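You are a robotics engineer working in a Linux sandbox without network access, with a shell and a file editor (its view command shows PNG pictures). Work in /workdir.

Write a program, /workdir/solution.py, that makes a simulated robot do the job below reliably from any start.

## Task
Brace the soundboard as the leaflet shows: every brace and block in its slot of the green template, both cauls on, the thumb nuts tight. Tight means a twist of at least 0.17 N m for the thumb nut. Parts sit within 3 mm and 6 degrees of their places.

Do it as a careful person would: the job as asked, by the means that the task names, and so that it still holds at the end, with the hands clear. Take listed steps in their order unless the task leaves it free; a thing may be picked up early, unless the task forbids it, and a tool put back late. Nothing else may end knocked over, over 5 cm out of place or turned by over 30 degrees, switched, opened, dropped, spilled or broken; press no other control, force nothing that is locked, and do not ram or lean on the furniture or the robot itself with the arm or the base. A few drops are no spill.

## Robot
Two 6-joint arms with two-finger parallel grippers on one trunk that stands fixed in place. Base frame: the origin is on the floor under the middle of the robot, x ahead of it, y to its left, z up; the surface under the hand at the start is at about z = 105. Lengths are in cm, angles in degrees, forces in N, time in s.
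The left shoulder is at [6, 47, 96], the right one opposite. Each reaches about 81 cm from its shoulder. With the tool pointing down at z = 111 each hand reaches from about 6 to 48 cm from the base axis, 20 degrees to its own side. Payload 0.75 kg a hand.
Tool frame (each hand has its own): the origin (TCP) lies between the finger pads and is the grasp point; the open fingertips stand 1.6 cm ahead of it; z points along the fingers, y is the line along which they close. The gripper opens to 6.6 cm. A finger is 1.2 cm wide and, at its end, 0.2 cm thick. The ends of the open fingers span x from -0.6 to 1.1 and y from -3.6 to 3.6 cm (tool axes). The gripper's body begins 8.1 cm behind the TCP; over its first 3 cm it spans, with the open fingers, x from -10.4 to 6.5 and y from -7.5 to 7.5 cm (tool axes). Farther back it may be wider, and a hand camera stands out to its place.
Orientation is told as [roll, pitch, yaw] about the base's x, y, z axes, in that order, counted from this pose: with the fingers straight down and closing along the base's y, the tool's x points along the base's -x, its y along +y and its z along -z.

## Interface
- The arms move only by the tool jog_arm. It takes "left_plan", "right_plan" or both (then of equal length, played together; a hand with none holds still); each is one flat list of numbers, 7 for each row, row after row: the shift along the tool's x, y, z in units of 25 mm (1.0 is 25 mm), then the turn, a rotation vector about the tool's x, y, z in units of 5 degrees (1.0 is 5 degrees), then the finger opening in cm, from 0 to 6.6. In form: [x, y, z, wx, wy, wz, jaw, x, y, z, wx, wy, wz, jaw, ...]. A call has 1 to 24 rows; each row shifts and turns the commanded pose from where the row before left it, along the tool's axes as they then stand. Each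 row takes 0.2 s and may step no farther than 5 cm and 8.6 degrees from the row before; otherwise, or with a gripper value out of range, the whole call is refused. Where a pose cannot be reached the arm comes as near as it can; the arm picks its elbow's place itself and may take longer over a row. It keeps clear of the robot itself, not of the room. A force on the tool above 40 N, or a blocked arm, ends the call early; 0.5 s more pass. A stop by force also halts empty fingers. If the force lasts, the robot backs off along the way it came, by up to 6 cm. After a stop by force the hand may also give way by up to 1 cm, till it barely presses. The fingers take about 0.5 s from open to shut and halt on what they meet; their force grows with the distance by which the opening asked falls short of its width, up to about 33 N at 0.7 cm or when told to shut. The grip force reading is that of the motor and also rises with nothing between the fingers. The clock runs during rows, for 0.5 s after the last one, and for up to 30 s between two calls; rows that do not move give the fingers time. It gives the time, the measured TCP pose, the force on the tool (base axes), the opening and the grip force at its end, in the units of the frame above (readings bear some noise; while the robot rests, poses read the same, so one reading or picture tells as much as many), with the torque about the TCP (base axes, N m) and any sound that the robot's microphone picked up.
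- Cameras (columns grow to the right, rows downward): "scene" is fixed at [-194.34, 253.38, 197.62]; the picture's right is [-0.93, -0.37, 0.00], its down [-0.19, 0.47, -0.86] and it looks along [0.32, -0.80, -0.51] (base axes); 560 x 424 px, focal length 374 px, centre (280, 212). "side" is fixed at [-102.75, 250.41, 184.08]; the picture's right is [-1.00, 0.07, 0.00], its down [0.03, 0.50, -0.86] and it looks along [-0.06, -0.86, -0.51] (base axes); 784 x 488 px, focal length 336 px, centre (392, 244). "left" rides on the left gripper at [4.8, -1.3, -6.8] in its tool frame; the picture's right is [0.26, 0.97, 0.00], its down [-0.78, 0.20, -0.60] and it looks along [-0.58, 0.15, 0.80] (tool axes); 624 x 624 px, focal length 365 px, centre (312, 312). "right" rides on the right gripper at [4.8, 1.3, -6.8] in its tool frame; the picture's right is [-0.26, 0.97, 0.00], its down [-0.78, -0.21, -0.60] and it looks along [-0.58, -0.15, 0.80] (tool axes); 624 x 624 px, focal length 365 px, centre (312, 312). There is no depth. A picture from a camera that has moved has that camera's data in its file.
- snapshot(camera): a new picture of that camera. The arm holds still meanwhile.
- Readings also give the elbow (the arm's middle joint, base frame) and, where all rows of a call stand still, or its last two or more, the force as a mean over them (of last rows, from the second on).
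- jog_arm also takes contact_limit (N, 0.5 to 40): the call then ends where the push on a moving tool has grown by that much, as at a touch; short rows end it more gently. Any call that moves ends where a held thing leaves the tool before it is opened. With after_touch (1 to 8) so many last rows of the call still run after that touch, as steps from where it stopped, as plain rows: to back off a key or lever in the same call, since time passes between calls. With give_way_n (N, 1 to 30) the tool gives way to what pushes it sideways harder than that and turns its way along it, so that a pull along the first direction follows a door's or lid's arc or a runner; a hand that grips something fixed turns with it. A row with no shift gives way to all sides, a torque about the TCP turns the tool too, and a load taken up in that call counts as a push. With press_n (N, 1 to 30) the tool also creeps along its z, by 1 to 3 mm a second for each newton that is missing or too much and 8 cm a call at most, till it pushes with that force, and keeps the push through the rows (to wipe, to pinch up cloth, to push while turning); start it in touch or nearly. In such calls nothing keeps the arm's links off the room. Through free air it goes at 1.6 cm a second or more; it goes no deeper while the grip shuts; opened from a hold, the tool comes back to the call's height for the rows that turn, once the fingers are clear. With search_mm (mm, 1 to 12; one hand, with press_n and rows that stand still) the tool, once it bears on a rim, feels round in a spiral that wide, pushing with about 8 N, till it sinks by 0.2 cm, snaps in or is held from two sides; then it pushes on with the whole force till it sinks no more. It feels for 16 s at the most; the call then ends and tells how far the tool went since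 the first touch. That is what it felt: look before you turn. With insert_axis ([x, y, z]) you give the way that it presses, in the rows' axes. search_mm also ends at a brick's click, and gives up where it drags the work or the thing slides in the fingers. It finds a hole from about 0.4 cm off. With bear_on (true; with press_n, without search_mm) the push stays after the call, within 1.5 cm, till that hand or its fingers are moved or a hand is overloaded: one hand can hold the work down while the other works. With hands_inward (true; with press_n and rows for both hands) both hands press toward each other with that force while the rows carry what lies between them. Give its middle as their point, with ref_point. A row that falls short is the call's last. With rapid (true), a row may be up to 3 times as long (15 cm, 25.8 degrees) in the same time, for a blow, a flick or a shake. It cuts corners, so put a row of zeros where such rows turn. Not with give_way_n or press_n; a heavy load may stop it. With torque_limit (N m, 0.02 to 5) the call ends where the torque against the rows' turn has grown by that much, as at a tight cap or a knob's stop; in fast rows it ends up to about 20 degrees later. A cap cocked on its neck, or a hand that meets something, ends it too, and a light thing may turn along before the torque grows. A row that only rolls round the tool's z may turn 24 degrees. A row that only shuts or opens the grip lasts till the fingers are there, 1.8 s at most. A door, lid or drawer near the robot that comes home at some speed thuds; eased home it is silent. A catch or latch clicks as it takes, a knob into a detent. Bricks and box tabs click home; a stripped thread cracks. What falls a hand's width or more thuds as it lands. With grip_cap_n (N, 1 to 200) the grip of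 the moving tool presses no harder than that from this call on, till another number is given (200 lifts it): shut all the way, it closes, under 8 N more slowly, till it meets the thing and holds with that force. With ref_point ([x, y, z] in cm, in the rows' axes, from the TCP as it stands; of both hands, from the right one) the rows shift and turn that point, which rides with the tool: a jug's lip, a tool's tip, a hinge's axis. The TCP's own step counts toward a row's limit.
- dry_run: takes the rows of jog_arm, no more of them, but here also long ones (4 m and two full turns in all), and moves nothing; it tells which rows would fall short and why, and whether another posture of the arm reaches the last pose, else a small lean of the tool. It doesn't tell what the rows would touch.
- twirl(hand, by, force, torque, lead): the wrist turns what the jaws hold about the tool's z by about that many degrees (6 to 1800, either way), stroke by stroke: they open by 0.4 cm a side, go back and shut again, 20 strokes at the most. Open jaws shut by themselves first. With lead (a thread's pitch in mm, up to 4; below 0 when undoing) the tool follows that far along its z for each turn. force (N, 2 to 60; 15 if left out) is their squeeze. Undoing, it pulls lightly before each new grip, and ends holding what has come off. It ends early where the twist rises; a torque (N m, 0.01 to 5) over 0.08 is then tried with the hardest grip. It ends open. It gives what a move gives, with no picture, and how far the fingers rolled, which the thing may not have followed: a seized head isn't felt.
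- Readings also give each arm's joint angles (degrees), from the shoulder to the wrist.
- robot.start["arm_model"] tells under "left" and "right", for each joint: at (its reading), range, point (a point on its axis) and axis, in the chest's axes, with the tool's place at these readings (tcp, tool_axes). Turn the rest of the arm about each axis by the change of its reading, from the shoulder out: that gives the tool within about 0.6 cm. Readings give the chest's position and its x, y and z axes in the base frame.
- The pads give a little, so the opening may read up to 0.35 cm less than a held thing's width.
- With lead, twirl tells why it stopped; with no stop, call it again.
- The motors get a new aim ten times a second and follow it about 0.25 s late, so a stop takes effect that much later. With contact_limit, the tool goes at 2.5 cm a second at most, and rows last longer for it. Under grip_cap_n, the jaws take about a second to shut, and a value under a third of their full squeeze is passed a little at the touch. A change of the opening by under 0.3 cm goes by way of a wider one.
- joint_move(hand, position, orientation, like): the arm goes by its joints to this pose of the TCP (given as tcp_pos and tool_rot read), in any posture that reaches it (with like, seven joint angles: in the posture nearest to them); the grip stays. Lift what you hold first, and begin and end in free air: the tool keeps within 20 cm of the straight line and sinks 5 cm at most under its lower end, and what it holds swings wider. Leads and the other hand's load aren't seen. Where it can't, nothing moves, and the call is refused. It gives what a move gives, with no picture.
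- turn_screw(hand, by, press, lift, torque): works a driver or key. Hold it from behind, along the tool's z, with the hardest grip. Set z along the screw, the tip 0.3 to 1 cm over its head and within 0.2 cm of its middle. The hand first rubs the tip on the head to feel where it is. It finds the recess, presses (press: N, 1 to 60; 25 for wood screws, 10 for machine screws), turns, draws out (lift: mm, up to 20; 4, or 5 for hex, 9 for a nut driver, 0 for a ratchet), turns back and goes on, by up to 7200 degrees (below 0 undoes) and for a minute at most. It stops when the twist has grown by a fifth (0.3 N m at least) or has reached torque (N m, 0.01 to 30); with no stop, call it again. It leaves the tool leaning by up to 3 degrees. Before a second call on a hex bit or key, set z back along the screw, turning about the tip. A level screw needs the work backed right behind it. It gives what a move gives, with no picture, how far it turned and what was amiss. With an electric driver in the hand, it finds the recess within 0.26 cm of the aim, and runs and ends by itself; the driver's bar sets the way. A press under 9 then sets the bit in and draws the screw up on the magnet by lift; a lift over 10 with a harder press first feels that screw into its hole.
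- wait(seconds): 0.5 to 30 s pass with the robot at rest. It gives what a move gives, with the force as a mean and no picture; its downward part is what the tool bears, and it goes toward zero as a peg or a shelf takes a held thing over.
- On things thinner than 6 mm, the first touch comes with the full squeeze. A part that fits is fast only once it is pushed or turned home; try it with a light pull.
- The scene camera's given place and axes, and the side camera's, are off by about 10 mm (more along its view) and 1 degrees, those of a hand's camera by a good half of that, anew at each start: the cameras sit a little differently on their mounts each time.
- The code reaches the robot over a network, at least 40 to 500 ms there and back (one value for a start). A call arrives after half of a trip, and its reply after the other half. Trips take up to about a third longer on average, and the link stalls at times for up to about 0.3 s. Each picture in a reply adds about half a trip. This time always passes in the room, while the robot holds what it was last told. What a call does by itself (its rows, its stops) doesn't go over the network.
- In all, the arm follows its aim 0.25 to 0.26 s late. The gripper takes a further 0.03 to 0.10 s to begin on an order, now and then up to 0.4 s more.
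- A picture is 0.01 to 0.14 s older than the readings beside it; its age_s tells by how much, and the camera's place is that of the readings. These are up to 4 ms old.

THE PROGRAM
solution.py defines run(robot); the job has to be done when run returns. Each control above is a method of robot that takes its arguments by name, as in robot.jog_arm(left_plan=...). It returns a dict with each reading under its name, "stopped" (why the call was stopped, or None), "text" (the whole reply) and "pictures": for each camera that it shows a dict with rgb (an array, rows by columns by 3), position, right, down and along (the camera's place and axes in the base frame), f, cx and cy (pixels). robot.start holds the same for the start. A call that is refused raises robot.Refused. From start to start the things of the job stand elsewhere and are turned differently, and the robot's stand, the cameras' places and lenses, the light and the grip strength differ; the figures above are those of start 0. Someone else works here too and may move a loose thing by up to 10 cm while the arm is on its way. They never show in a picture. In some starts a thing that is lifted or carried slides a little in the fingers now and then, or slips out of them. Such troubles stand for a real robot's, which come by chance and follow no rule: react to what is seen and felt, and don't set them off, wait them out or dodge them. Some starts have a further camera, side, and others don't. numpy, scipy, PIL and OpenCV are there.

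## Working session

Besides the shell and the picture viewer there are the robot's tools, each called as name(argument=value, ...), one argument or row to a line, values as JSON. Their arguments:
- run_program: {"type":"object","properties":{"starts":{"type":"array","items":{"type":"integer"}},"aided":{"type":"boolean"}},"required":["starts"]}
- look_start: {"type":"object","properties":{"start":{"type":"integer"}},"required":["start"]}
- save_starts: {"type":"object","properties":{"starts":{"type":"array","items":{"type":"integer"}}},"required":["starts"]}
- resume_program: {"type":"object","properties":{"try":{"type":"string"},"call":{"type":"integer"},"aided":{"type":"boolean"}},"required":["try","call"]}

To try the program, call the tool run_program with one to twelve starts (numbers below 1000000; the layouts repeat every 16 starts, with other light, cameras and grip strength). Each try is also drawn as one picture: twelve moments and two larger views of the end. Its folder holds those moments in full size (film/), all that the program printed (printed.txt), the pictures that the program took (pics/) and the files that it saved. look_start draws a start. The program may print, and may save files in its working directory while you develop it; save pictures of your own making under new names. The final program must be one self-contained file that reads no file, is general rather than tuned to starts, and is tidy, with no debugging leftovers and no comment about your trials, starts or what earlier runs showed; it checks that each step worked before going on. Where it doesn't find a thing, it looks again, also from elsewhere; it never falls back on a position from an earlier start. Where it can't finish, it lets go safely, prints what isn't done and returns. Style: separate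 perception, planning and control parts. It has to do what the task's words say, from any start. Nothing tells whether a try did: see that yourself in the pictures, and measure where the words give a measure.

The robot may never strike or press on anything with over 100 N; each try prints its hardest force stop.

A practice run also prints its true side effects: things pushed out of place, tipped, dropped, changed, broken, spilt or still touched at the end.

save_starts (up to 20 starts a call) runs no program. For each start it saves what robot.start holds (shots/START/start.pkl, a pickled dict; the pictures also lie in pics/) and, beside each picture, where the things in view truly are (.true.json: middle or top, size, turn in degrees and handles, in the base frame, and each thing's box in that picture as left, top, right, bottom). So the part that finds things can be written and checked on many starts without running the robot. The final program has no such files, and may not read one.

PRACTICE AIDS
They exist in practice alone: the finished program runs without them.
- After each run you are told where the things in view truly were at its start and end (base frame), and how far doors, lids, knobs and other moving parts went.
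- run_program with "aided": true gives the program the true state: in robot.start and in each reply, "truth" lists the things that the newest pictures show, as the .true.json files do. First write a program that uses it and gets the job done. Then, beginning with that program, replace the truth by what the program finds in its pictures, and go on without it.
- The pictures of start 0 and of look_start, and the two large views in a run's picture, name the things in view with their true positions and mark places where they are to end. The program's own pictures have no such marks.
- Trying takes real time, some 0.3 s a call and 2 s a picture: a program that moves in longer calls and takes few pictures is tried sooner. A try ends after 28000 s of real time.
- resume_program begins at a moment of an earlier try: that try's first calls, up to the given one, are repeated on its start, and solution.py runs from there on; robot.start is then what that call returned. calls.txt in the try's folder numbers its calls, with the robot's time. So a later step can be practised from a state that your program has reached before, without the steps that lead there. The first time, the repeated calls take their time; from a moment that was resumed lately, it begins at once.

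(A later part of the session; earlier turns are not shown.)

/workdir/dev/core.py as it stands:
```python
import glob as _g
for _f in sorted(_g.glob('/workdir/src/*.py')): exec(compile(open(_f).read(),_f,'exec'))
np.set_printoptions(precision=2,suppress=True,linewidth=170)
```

```bash
cd /workdir && cat src/g_rig.py
```

```text
# ======================================================================================
# Skills: looking, travelling, picking up and setting down
# ======================================================================================

@dataclass
class Load:
    """A part in a hand, and its pose in the tool's frame."""
    part: Part
    grasp: Grasp
    hold: np.ndarray
    refuge: np.ndarray      # a pose at which this hand can set it down again
    felt: bool = False      # whether a touch has shown how far it stands out of the fingers


def rest_pose(side):
    return tool_pose((30, 40 * SIGN[side], 112), 0, -10)


class Rig:
    """Both arms and what they know of the scene."""

    def __init__(self, robot):
        self.scene = Scene()
        self.calibration = self.scene.calibration
        self.arms = {side: Arm(robot, side, self.calibration) for side in SIDES}
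        self.loads = dict.fromkeys(SIDES)
        self.steadying = None       # the hand that is holding a seated part still

    def other_arm(self, side):
        return arm_solids(self.calibration, other(side), self.arms[other(side)].joints)

    def travel(self, side, goal, jaw=None, make_room=True):
        """Takes the tool, and what it holds, to a pose by a clear route."""
        arm, load, gap = self.arms[side], self.loads[side], self.arms[side].gap
        points = np.vstack([finger_skin(gap)[::3], finger_skin(gap if jaw is None else jaw)[::3], BODY_SKIN]
                           + ([carry(load.hold, PART_SKIN[load.part.kind])] if load else []))
        relief = self.scene.relief(load and load.part)
        route = plan_route(self.calibration, side, arm.tool, goal, points, relief, self.other_arm(side))
        if route is None and make_room:
            self.rest(other(side))
            route = plan_route(self.calibration, side, arm.tool, goal, points, relief, self.other_arm(side))
        route = route or plan_detour(self.calibration, side, arm.tool, goal, points, relief, self.other_arm(side))
        if route is None:
            raise Setback("no clear way")
        if not arm.follow(route + [goal], jaw):
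            raise Setback(arm.stopped)
        if load and (abs(arm.gap - gap) > 0.3 or np.linalg.norm(difference(arm.tool, goal)[:3]) > 2.5):
            raise Setback(f"the {load.part.kind.name} has caught on something")
        arm.anchor()
        if load:
            load.part.pose = arm.tool @ load.hold

    def at_rest(self, side):
        return np.linalg.norm(self.arms[side].tool[:3, 3] - rest_pose(side)[:3, 3]) < 4

    def rest(self, side):
        if not self.at_rest(side) and side != self.steadying:
            self.travel(side, rest_pose(side), make_room=False)

    def look(self, side):
        """Takes a picture and learns from it where the board is."""
        view, load = self.arms[side].snapshot(), self.loads[side]
        self.scene.locate(view)
        if load:
            load.part.pose = view.tool @ load.hold
        self.scene.learn_board(view, self.other_arm(side))
        return view

    def glide(self, side, goal):
        """A move high above everything, for when the scene isn't known yet."""
        arm = self.arms[side]
        goal = within_reach(self.calibration, side, goal)
        start, end = (self.calibration.joints_for(side, t)[0] for t in (arm.tool, goal))
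        count = len(straight(arm.tool, goal)) + 1
        way = self.calibration.tool(side, np.linspace(start, end, count + 1)[1:])
        heights = np.linspace(arm.tool[2, 3], goal[2, 3], count + 1)[1:]
        arm.follow(list(within_reach(self.calibration, side, shifted(way, UP * (heights - way[:, 2, 3])[:, None]))) + [goal], 6.6)

    def find_board(self):
        """Finds the board, and learns from it and from the fingers where both hands truly are. Gives the pictures."""
        scene = self.scene
        for side in SIDES:
            arm = self.arms[side]
            self.glide(side, shifted(arm.tool, UP * max(1, 113 - arm.tool[2, 3])))
            arm.anchor()
        views = []
        for side in SIDES:
            s = SIGN[side]
            self.glide(other(side), rest_pose(other(side)))
            places = [(38, 14, -30, -10), (44, 8, -50, 5), (34, 24, -20, -5), (30, 4, -15, 0), (48, 20, -60, 10), (28, 30, -45, 10)]
            for x, y, yaw, lean in places:
                self.glide(side, tool_pose((x, s * y, 112), s * yaw, lean))
                view = self.arms[side].snapshot()
                scene.locate(view)
                scene.learn_tint(view)
                scene.learn_fingers(view)
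                scene.learn_board(view)
                views.append(view)
                if scene.counts[side, "board"] >= 2:
                    break
            else:
                raise Setback("the board isn't to be seen")
            for x, y, z, yaw, lean in ((-9, 8, 97, -75, 20), (-8, 12, 98, 15, -10)):
                self.glide(side, scene.board @ tool_pose((x, s * y, z), s * yaw, lean))
                self.look(side)
            self.glide(side, shifted(self.arms[side].tool, (-8, 8 * s, 112 - self.arms[side].tool[2, 3])))
        return views

    def use(self, side):
        """Gets the other arm out of the way."""
        self.rest(other(side))
        return self.arms[side]

    def survey(self, turn=0.0):
        """Looks over both halves of the bench."""
        for side in SIDES[::-1]:
            s = SIGN[side]
            self.use(side)
            for x, y, z, lean in ((-17, 27, 112, -10), (-17, 39, 112, -10), (-17, 50, 112, -10), (-2, 44, 110, 0)):
                goal = self.scene.home @ tool_pose((x, s * y, z), turn, lean)
                self.travel(side, within_reach(self.calibration, side, goal), 6.6)
                view = self.look(side)
                self.scene.learn_tint(view)
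                self.scene.learn_parts(view)

    def nearer_side(self, point):
        return "left" if point[1] > 0 else "right"

    def look_at(self, side, points, near, distance, slant=15.0, sides=()):
        """Brings the open hand to where it sees the points, and takes a picture."""
        arm = self.use(side)
        near = arm.tool if near is None else near
        for goal in plan_looks(self.scene, side, points, near, distance, self.scene.relief(), self.other_arm(side), slant, sides)[:4]:
            try:
                self.travel(side, goal, 6.6)
            except Setback:
                if arm.stopped:
                    raise
                continue
            return self.look(side)
        raise Setback("no place to look from")

    def look_around(self, point, radius, distance, slant=15.0):
        """Notes the loose parts round a point of the bench."""
        ring = point + cylinder(radius, 0, 1, facets=8).corners[::2]
        self.scene.learn_parts(self.look_at(self.nearer_side(point), ring, None, distance, slant))

    def complete_survey(self):
        """Looks more closely at what may have been mistaken or is still unexplained, as long as parts are missing."""
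        visited, checked = [], []
        for _ in range(16):
            doubtful = next((p for p in self.scene.surplus() if p not in checked), None)
            if doubtful:
                checked.append(doubtful)
                self.look_around(doubtful.pose[:3, 3], doubtful.kind.size[0] / 2 + 2, max(20, 1.3 * doubtful.kind.size[0]))
                continue
            patches = [p for p in self.scene.unexplained() if all(np.linalg.norm(p.mean(axis=0) - v) > 4 for v in visited)]
            if not patches or not self.scene.missing():
                break
            middle = patches[0].mean(axis=0)
            visited.append(middle)
            axes = np.linalg.svd(patches[0] - middle, full_matrices=False)[2][:2]
            extents = np.clip(np.abs((patches[0] - middle) @ axes.T).max(axis=0) * 1.4 + 3, 5, 18)
            say('closer', [k.name for k in self.scene.missing()], f6(middle), f6(extents))
            ring = middle + (rot(2, np.arange(0, 360, 30))[:, :2, 0] * extents) @ axes
            self.scene.learn_parts(self.look_at(self.nearer_side(middle), ring, None, 18 + 1.3 * extents[0]))

    def search_board(self, kind, point):
        """Looks for a part that has come to lie on the board, near a point. Gives its pose, if it is found."""
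        scene, views = self.scene, []
        inward = np.clip(carry(inverse(scene.board), point), (-10, -16, TEMPLATE_Z), (10, 16, TEMPLATE_Z))
        ring, sides = carry(scene.board, inward + cylinder(12, 0, 1, facets=8).corners[::2]), ()
        for distance, slant in ((34, 10), (26, 35), (22, 35), (22, 25)):
            views.append(self.look_at(self.nearer_side(ring.mean(axis=0)), ring, None, max(distance, kind.size[0]), slant, sides))
            sight = unit((views[-1].camera[:3, 3] - ring.mean(axis=0)) * (1, 1, 0))
            sides = [np.cross(UP, sight), np.cross(sight, UP)]
            fit = scene.find_stray(kind, views, point) if len(views) > 1 else None
            say('  strayfit', fit and (f6(fit.pose[:3, 3]), '%.0f %.0f %.2f' % (yaw_of(fit.pose), tilt_of(fit.pose), fit.agreement)))
            if fit and fit.agreement > (0.85 if len(views) == 2 else 0.7):
                return fit.pose
            if fit and fit.agreement > 0.5:
                ring = carry(fit.pose, kind.solid.corners)
            elif len(views) > 2:
                break
        return None

    def search(self, point):
        """Looks for missing parts: round a point first, then wherever the bench is unexplained, then all over."""
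        def on_bench():
            for radius, distance, slant in ((13, 32, 10), (16, 42, 30)):
                if scene.missing():
                    self.look_around(point, radius, distance, slant)

        def on_board(near):
            for kind in scene.missing():
                found = self.search_board(kind, near)
                scene.parts += [Part(kind, found)] if found is not None else []

        scene, scene.glimpses = self.scene, []
        distance = beyond_board(carry(inverse(scene.board), point))
        if distance > -3:
            on_bench()
        if distance < 10:
            on_board(point)
        self.complete_survey()
        if scene.missing():
            scene.bare[:] = 0
            self.survey(15.0)
            self.complete_survey()
        for y in (-11, 11):
            on_board(carry(scene.board, (0, y, TEMPLATE_Z)))

    def inspect(self, side, part, near, sides=()):
        """Measures a loose part from close by."""
        length = part.kind.size[0]
        points = carry(part.pose, part.kind.solid.corners * (1 + 1.5 / length, 1, 1))
        view = self.look_at(side, points, near, max(20, 1.15 * length), 35 if sides else 15, sides)
        if part.on_bench and part in self.scene.learn_parts(view):
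            return
        if part in self.scene.parts and self.scene.track(view, part):
            if part.kind.notch:
                part.notch_votes += notch_vote(view, part.kind, part.pose, self.scene.solids(part))
            return
        if part.on_bench:
            raise Lost(part)
        self.scene.parts.remove(part)
        found = self.search_board(part.kind, part.centre)
        self.scene.parts.append(part)
        if found is not None:
            part.pose = found @ HALF_TURN if found[:3, 0] @ part.pose[:3, 0] < 0 else found

    def sight_board_anew(self, side):
        """Measures where the board is, after it may have been moved."""
        for distance, slant in ((30, 15), (24, 35), (40, 25), (45, 10)):
            before = self.scene.counts[side, "board"]
            view = self.look_at(side, carry(self.scene.board, TEMPLATE_RIM[::20] * 0.8 + TEMPLATE_Z * UP), None, distance, slant)
            if self.scene.counts[side, "board"] > before:
                return
            self.scene.loosen_board(3.0, 6.0, spot_board(view) if distance > 30 else None)
            if self.scene.learn_board(view, self.other_arm(side)):
                return
        raise Setback("the board isn't to be seen")
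```

```bash
cd /workdir && grep -n "def plan_slide" -A48 src/e_planning.py && grep -n "def plan_berth" -B22 -A30 src/e_planning.py | cut -c1-200 && grep -E "slide|berth|drag" tmp/mock1/notes.txt | cut -c1-150 | head -90
```

```text
271:def plan_slide(scene, way):
272-    """The arm, the handle (board's frame), the grasp and the shift for the first stage of a way that the board is to slide.
273-
274-    The handle is a caul or, where none is on, a stud's collar.
275-    A board that has turned is pushed off its middle, which turns it back.
276-    """
277-    handles = [(inverse(scene.board) @ p.pose, p, GRASPS[CAUL]) for p in scene.cauls()]
278-    handles = handles or [(flat_pose(x, y, BOARD_Z, 0), None, COLLAR_GRASPS) for x, y in STUDS]
279-    askew = np.radians(yaw_of(inverse(scene.home) @ scene.board))
280-    stage, options = way / np.ceil(np.linalg.norm(way) / 11), []
281-    shifts = [stage] + [length * unit(way) for length in (8, 6, 4.5, 3) if length < np.linalg.norm(stage) - 1]
282-    reliefs = {part: scene.relief(part) for _, part, _ in handles}
283-    for (handle, part, grasps), side, shift in itertools.product(handles, SIDES, shifts):
284-        relief, tools = reliefs[part], scene.board @ handle @ np.array([g.tool for g in grasps])
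285-        righting = -askew * (FOOT_X ** 2 + FOOT_Y ** 2) / max(np.linalg.norm(shift), 8)
286-        lever = np.cross(tools[:, :3, 3] - scene.board[:3, 3], unit(shift))[:, 2]
287-        rock = 1.5 * unit((tools[:, :3, 3] - shoulder(side)) * (1, 1, 0))
288-        costs = sum(posture_costs(scene.calibration, side, shifted(tools, share * shift + rock)) for share in (0, 1.05))
289-        costs += np.abs(lever - righting) / 2 + [g.cost for g in grasps] + 10 * np.linalg.norm(stage - shift) / np.linalg.norm(stage)
290-        if part is None:
291-            costs[np.abs(tools[:, :3, 1] @ unit(shift)) < 0.8] = np.inf
292-        clear = (n for n in np.argsort(costs)[:40]
293-                 if np.isfinite(costs[n]) and hand_is_clear(relief, tools[n], (grasps[n].width + 0.8, grasps[n].opening)))
294-        options += [(costs[n], side, handle, grasps[n], shift) for n in itertools.islice(clear, 1)]
295-    return min(options, key=lambda option: option[0])[1:] if options else None
296-
297-
298-def best_stroke(scene, number):
299-    """The arm that turns the nut in a place by the widest stroke, and that stroke."""
300-    seat, relief = carry(scene.board, PLACES[number][1][:3, 3]), scene.relief(scene.occupant(number))
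301-    return max(((side, plan_stroke(scene.calibration, relief, side, seat)) for side in SIDES), key=lambda option: len(option[1]))
302-
303-
304-def can_fill(scene, number):
305-    """Whether a part can be brought to a place, as far as is known."""
306-    parts, goals = scene.loose(PLACES[number][0]), scene.board @ ways_to_lie(number)
307-    return bool(scene.occupant(number)) or not parts or any(plan_carries(scene, p, goals)[0] for p in parts)
308-
309-
310-def ease_at(scene, number):
311-    """How well an arm can work at a place; from 1 up, well enough."""
312-    kind = PLACES[number][0]
313-    if kind is NUT:
314-        ease = len(best_stroke(scene, number)[1]) / GOOD_STROKE
315-    else:
316-        holds = np.array([g.held for g in GRASPS[kind] if not g.slant and tilt_of(g.held) > 129])
317-        tools = scene.board @ ways_to_lie(number)[:, None] @ holds
318-        ease = max(spare_reach(scene.calibration, side, tools).max() for side in SIDES) / (WORKING_SPARE + 0.3)
319-    return ease if ease > 0.4 and can_fill(scene, number) else 0
300-    seat, relief = carry(scene.board, PLACES[number][1][:3, 3]), scene.relief(scene.occupant(number))
301-    return max(((side, plan_stroke(scene.calibration, relief, side, seat)) for side in SIDES), key=lambda option: len(option[1]))
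302-
303-
304-def can_fill(scene, number):
305-    """Whether a part can be brought to a place, as far as is known."""
306-    parts, goals = scene.loose(PLACES[number][0]), scene.board @ ways_to_lie(number)
307-    return bool(scene.occupant(number)) or not parts or any(plan_carries(scene, p, goals)[0] for p in parts)
308-
309-
310-def ease_at(scene, number):
311-    """How well an arm can work at a place; from 1 up, well enough."""
312-    kind = PLACES[number][0]
313-    if kind is NUT:
314-        ease = len(best_stroke(scene, number)[1]) / GOOD_STROKE
315-    else:
316-        holds = np.array([g.held for g in GRASPS[kind] if not g.slant and tilt_of(g.held) > 129])
317-        tools = scene.board @ ways_to_lie(number)[:, None] @ holds
318-        ease = max(spare_reach(scene.calibration, side, tools).max() for side in SIDES) / (WORKING_SPARE + 0.3)
319-    return ease if ease > 0.4 and can_fill(scene, number) else 0
320-
321-
322:def plan_berth(scene, number):
323-    """The point to which the board has to be slid sideways for an arm to fill a place; None if it can stay."""
324-    best = ease_at(scene, number), None
325-    if best[0] >= 1:
326-        return None
327-    low, high = scene.bench_limits()
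328-    berths = []
329-    for distance in np.r_[-60:0:3, 3:61:3]:
330-        board = shifted(scene.board, distance * scene.home[:3, 1])
331-        sideways = carry(inverse(scene.home) @ board, BOARD_SOLID.corners)[:, 1]
332-        if sideways.min() > low[1] + 3 and sideways.max() < high[1] - 1:
333-            berths.append((abs(distance) + sum(8 + p.kind.size[0] for p in scene.obstacles(board[:3, 3])), board))
334-    for _, board in sorted(berths, key=lambda berth: berth[0]):
335-        best = max(best, (ease_at(scene.imagined(board), number), board[:3, 3]), key=lambda option: option[0])
336-        if best[0] > 1.2:
337-            break
338-    return best[1]
339-
340-
341-def arm_solids(calibration, side, joints):
342-    """An arm's hand and links, coarsely."""
343-    tool = calibration.tool(side, joints)
344-    elbow, wrist, _ = arm_chain(side, joints)
345-    cube = box((-4.5, 4.5), (-4.5, 4.5), (-4.5, 4.5)).corners
346-    return ([s.moved(tool) for s in HAND_SOLIDS + [box((-2, 3.6), (-6, 6), (-8.1, 1.6))]]
347-            + [Solid(np.vstack([cube + a, cube + b])) for a, b in ((elbow, wrist), (shoulder(side), elbow))])
348-
349-
350-def within_reach(calibration, side, tools):
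351-    """The poses, each drawn in towards the shoulder and kept within the joints' ranges."""
352-    tools = np.array(tools)
 slide -5.60 0.00 0.00 left -13.80 -2.00 82.00 (u0 l20) yaw -0.0 t 81.7
   drag -5.60 0.00 0.00 0.00 0.0 1.48 [0 0 0] ([65.0, 7.5, 0.0], 0, 80)
   drag -5.37 -0.18 -0.59 -0.79 0.0 1.48 [0 0 0] ([64.8, 7.7, 0.0], 0, 80)
   drag -5.06 -0.38 -0.99 -1.67 0.0 1.48 [0 0 0] ([64.5, 7.9, 0.0], 0, 80)
   drag -4.72 -0.56 -1.25 -2.66 0.0 1.48 [0 0 0] ([64.1, 8.1, 0.0], 0, 80)
   drag -4.44 -0.66 -1.48 -3.77 0.0 1.48 [0 0 0] ([63.8, 8.2, 0.0], 0, 80)
   drag -4.09 -0.75 -1.60 -4.90 0.0 1.48 [0 0 0] ([63.5, 8.3, 0.0], 0, 80)
   drag -3.67 -0.81 -1.63 -5.80 0.0 1.48 [0 0 0] ([63.1, 8.3, 0.0], 0, 80)
   drag -2.84 -0.86 -1.32 -5.80 0.0 1.48 [0 0 0] ([62.2, 8.4, 0.0], 0, 80)
   drag -2.47 -0.85 -1.36 -5.80 2.5 1.48 [0 0 0] ([61.9, 8.4, 0.0], 0, 80)
   drag -2.47 -0.85 -1.67 -5.80 5.0 1.48 [0 0 0] ([61.9, 8.4, 0.0], 0, 80)
   drag -0.12 -1.04 -0.12 -5.79 5.0 1.48 [0 0 0] ([59.5, 8.5, 0.0], 0, 80)
 berth 0 None
 berth 1 None
 berth 2 None
 berth 3 None
 berth 4 None
 berth 5 None
 berth 6 None
 berth 7 None
 berth 8 None
 berth 9 [59.51 38.55  0.  ]
 slide 0.00 3.00 0.00 right 0.00 -14.20 83.92 (u-2 l45) yaw 0.0 t 598.6
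   drag 0.00 3.00 0.00 0.00 0.0 2.08 [0 0 0] ([59.5, 8.5, 0.0], 0, 80)
   drag 0.00 3.00 0.76 0.93 0.0 2.08 [0 0 0] ([59.5, 8.5, 0.0], 0, 80)
   drag -0.12 2.88 1.34 1.85 0.0 2.08 [0 0 0] ([59.6, 8.7, 0.0], 0, 80)
   drag -0.37 2.59 1.63 2.79 0.0 2.08 [0 0 0] ([59.9, 9.0, 0.0], 0, 80)
   drag -0.58 2.28 1.74 3.84 0.0 2.08 [0 0 0] ([60.1, 9.3, 0.0], 0, 80)
   drag -0.73 1.98 1.74 5.00 0.0 2.08 [0 0 0] ([60.2, 9.6, 0.0], 0, 80)
   drag -0.83 1.65 1.64 5.80 2.5 2.08 [0 0 0] ([60.3, 9.9, 0.0], 0, 80)
   drag -0.99 0.94 1.18 5.80 2.5 2.08 [0 0 0] ([60.5, 10.6, 0.0], 0, 80)
   drag 1.43 -0.86 1.56 4.00 2.5 2.08 [0 0 0] ([58.1, 12.4, 0.0], 0, 80)
 slide 0.48 8.72 0.00 left 0.00 -14.20 83.92 (u-6 l45) yaw 0.0 t 627.7
   drag 0.48 8.72 0.00 0.00 0.0 2.08 [0 0 0] ([58.1, 12.4, 0.0], 0, 80)
   drag 0.65 8.52 -0.57 0.85 0.0 2.08 [0 0 0] ([57.9, 12.6, 0.0], 0, 80)
   drag 0.80 8.29 -1.01 1.79 0.0 2.08 [0 0 0] ([57.8, 12.8, 0.0], 0, 80)
   drag 0.93 8.06 -1.34 2.83 0.0 2.08 [0 0 0] ([57.6, 13.1, 0.0], 0, 80)
   drag 1.02 7.82 -1.59 3.94 0.0 2.08 [0 0 0] ([57.5, 13.3, 0.0], 0, 80)
   drag 1.10 7.56 -1.75 5.09 0.0 2.08 [0 0 0] ([57.5, 13.6, 0.0], 0, 80)
   drag 1.14 7.27 -1.86 5.80 2.5 2.08 [0 0 0] ([57.4, 13.8, 0.0], 0, 80)
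 slide 0.70 7.95 0.00 left 0.00 -14.20 83.92 (u-1 l50) yaw 0.0 t 654.8
   drag 0.70 7.95 0.00 0.00 0.0 2.08 [0 0 0] ([57.4, 14.7, 0.0], 0, 80)
   drag 0.86 7.78 -0.51 0.93 0.0 2.08 [0 0 0] ([57.3, 14.9, 0.0], 0, 80)
   drag 0.98 7.62 -0.93 1.94 0.0 2.08 [0 0 0] ([57.1, 15.0, 0.0], 0, 80)
   drag 1.07 7.46 -1.26 3.02 0.0 2.08 [0 0 0] ([57.0, 15.2, 0.0], 0, 80)
   drag 1.15 7.30 -1.52 4.15 0.0 2.08 [0 0 0] ([57.0, 15.3, 0.0], 0, 80)
   drag 1.20 7.12 -1.71 5.31 0.0 2.08 [0 0 0] ([56.9, 15.5, 0.0], 0, 80)
   drag 1.24 6.91 -1.83 5.80 2.5 2.08 [0 0 0] ([56.9, 15.7, 0.0], 0, 80)
 slide 0.90 7.36 0.00 left 0.00 -14.20 83.92 (u-2 l40) yaw 0.0 t 682.6
   drag 0.90 7.36 0.00 0.00 0.0 2.08 [0 0 0] ([56.8, 16.4, 0.0], 0, 80)
   drag 1.00 7.25 -0.55 0.96 0.0 2.08 [0 0 0] ([56.7, 16.5, 0.0], 0, 80)
   drag 1.12 7.10 -0.97 1.97 0.0 2.08 [0 0 0] ([56.6, 16.7, 0.0], 0, 80)
   drag 1.22 6.94 -1.29 3.04 0.0 2.08 [0 0 0] ([56.5, 16.9, 0.0], 0, 80)
   drag 1.29 6.78 -1.53 4.16 0.0 2.08 [0 0 0] ([56.4, 17.0, 0.0], 0, 80)
   drag 1.35 6.60 -1.69 5.31 0.0 2.08 [0 0 0] ([56.4, 17.2, 0.0], 0, 80)
   drag 1.40 6.41 -1.79 5.80 2.5 2.08 [0 0 0] ([56.3, 17.4, 0.0], 0, 80)
   drag 1.40 6.41 -1.99 5.80 5.0 2.08 [0 0 0] ([56.3, 17.4, 0.0], 0, 80)
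 slide 1.60 10.54 0.00 left 0.00 -14.20 83.92 (u-1 l35) yaw 0.0 t 708.4
   drag 1.60 10.54 0.00 0.00 0.0 2.08 [0 0 0] ([56.3, 17.4, 0.0], 0, 80)
   drag 1.66 10.48 -0.58 1.00 0.0 2.08 [0 0 0] ([56.3, 17.5, 0.0], 0, 80)
   drag 1.77 10.34 -1.01 2.00 0.0 2.08 [0 0 0] ([56.2, 17.6, 0.0], 0, 80)
   drag 1.87 10.17 -1.32 3.05 0.0 2.08 [0 0 0] ([56.1, 17.8, 0.0], 0, 80)
   drag 1.95 9.99 -1.54 4.15 0.0 2.08 [0 0 0] ([56.0, 18.0, 0.0], 0, 80)
   drag 2.02 9.82 -1.68 5.31 0.0 2.08 [0 0 0] ([55.9, 18.2, 0.0], 0, 80)
   drag 2.06 9.64 -1.76 5.80 2.5 2.08 [0 0 0] ([55.9, 18.3, 0.0], 0, 80)
   drag 2.06 9.64 -1.93 5.80 5.0 2.08 [0 0 0] ([55.9, 18.3, 0.0], 0, 80)
 slide 1.97 9.56 0.00 left 0.00 -14.20 83.92 (u-3 l25) yaw 0.0 t 733.4
   drag 1.97 9.56 0.00 0.00 0.0 2.08 [0 0 0] ([55.6, 19.4, 0.0], 0, 80)
   drag 1.97 9.56 -0.61 1.03 0.0 2.08 [0 0 0] ([55.6, 19.4, 0.0], 0, 80)
   drag 2.06 9.44 -1.07 2.04 0.0 2.08 [0 0 0] ([55.5, 19.5, 0.0], 0, 80)
   drag 2.18 9.25 -1.37 3.06 0.0 2.08 [0 0 0] ([55.4, 19.7, 0.0], 0, 80)
   drag 2.27 9.06 -1.56 4.16 0.0 2.08 [0 0 0] ([55.3, 19.9, 0.0], 0, 80)
   drag 2.33 8.87 -1.65 5.29 0.0 2.08 [0 0 0] ([55.2, 20.1, 0.0], 0, 80)
   drag 2.39 8.69 -1.68 5.80 2.5 2.08 [0 0 0] ([55.2, 20.3, 0.0], 0, 80)
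   drag 2.39 8.69 -1.79 5.80 5.0 2.08 [0 0 0] ([55.2, 20.3, 0.0], 0, 80)
 slide 2.34 8.53 0.00 left 0.00 -14.20 83.92 (u-3 l20) yaw 0.0 t 758.6
   drag 2.34 8.53 0.00 0.00 0.0 2.08 [0 0 0] ([54.8, 21.5, 0.0], 0, 80)
   drag 2.34 8.53 -0.52 1.08 0.0 2.08 [0 0 0] ([54.8, 21.5, 0.0], 0, 80)
   drag 2.34 8.53 -1.04 2.16 0.0 2.08 [0 0 0] ([54.8, 21.5, 0.0], 0, 80)
   drag 2.46 8.34 -1.35 3.17 0.0 2.08 [0 0 0] ([54.7, 21.7, 0.0], 0, 80)
   drag 2.56 8.14 -1.52 4.24 0.0 2.08 [0 0 0] ([54.6, 21.9, 0.0], 0, 80)
   drag 2.63 7.95 -1.59 5.35 0.0 2.08 [0 0 0] ([54.6, 22.0, 0.0], 0, 80)
   drag 2.66 7.81 -1.62 5.80 2.5 2.08 [0 0 0] ([54.5, 22.2, 0.0], 0, 80)
   drag 2.66 7.81 -1.69 5.80 5.0 2.08 [0 0 0] ([54.5, 22.2, 0.0], 0, 80)
 slide 2.59 6.69 0.00 left 0.00 -14.20 83.92 (u-4 l15) yaw 0.0 t 783.2
   drag 2.59 6.69 0.00 0.00 0.0 2.08 [0 0 0] ([54.4, 25.1, 0.0], 0, 80)
   drag 2.59 6.69 -0.38 1.14 0.0 2.08 [0 0 0] ([54.4, 25.1, 0.0], 0, 80)
   drag 2.59 6.69 -0.75 2.28 0.0 2.08 [0 0 0] ([54.4, 25.1, 0.0], 0, 80)
   drag 2.59 6.69 -1.13 3.42 0.0 2.08 [0 0 0] ([54.4, 25.1, 0.0], 0, 80)
   drag 2.66 6.53 -1.35 4.48 0.0 2.08 [0 0 0] ([54.3, 25.3, 0.0], 0, 80)
```

```bash
cd /workdir && grep -n "SETBACK\|strayfit\|closer\|MOCK\|slip" tmp/mock0/notes.txt | cut -c1-170 | head -50; grep -n "slip" dev/mock.py | head -20
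```

```text
108:SETBACK Setback('the held thing left the tool') 194.9 
116:  strayfit None
121:  strayfit ('47.77 32.20 80.00', '165 0 0.96')
229:SETBACK Setback('the held thing left the tool') 386.2 
359:SETBACK Setback('the held thing left the tool') 599.3 
365:closer ['short brace'] 60.07 -48.66 80.00 6.47 5.00
368:closer ['short brace'] 37.00 55.80 80.00 6.02 5.00
387:closer ['short brace'] 64.17 17.22 80.00 18.00 5.97
390:closer ['short brace'] 60.03 -48.08 80.00 7.10 5.00
395:  strayfit None
399:  strayfit None
403:  strayfit None
406:  strayfit None
410:  strayfit None
414:  strayfit None
442:closer ['short brace'] 60.00 -48.60 80.00 6.37 5.00
445:closer ['short brace'] 62.65 -39.60 80.00 6.03 5.00
464:closer ['short brace'] 64.17 17.22 80.00 18.00 5.97
467:closer ['short brace'] 60.01 -48.09 80.00 7.08 5.00
472:  strayfit None
476:  strayfit None
480:  strayfit None
483:  strayfit None
487:  strayfit None
491:  strayfit None
492:SETBACK Setback('no short brace is to be seen') 774.8 
500:closer ['short brace'] 60.00 -48.09 80.00 7.07 5.00
519:closer ['short brace'] 63.17 -12.60 83.00 5.00 5.00
522:closer ['short brace'] 64.19 17.56 80.00 17.79 5.86
525:closer ['short brace'] 60.00 -48.09 80.00 7.07 5.00
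530:  strayfit None
534:  strayfit None
538:  strayfit None
541:  strayfit None
545:  strayfit None
549:  strayfit None
550:SETBACK Setback('no short brace is to be seen') 851.5 
558:closer ['short brace'] 60.00 -48.09 80.00 7.07 5.00
577:closer ['short brace'] 64.17 17.22 80.00 18.00 5.97
580:closer ['short brace'] 60.00 -48.09 80.00 7.07 5.00
585:  strayfit None
589:  strayfit None
593:  strayfit None
596:  strayfit None
600:  strayfit None
604:  strayfit None
605:SETBACK Setback('no short brace is to be seen') 918.9 
613:closer ['short brace'] 60.00 -48.09 80.00 7.07 5.00
632:closer ['short brace'] 64.17 17.22 80.00 18.00 5.97
635:closer ['short brace'] 60.00 -48.09 80.00 7.07 5.00
73:            if 'slip%d'%s.picks in s.troubles and np.linalg.norm(p.pose[:2,3]-h[3])>6:
74:                s.troubles.remove('slip%d'%s.picks); s.drop(p,False); s.held[k]=None; s.gap[k]=0.; stop='the held thing left the tool'
```

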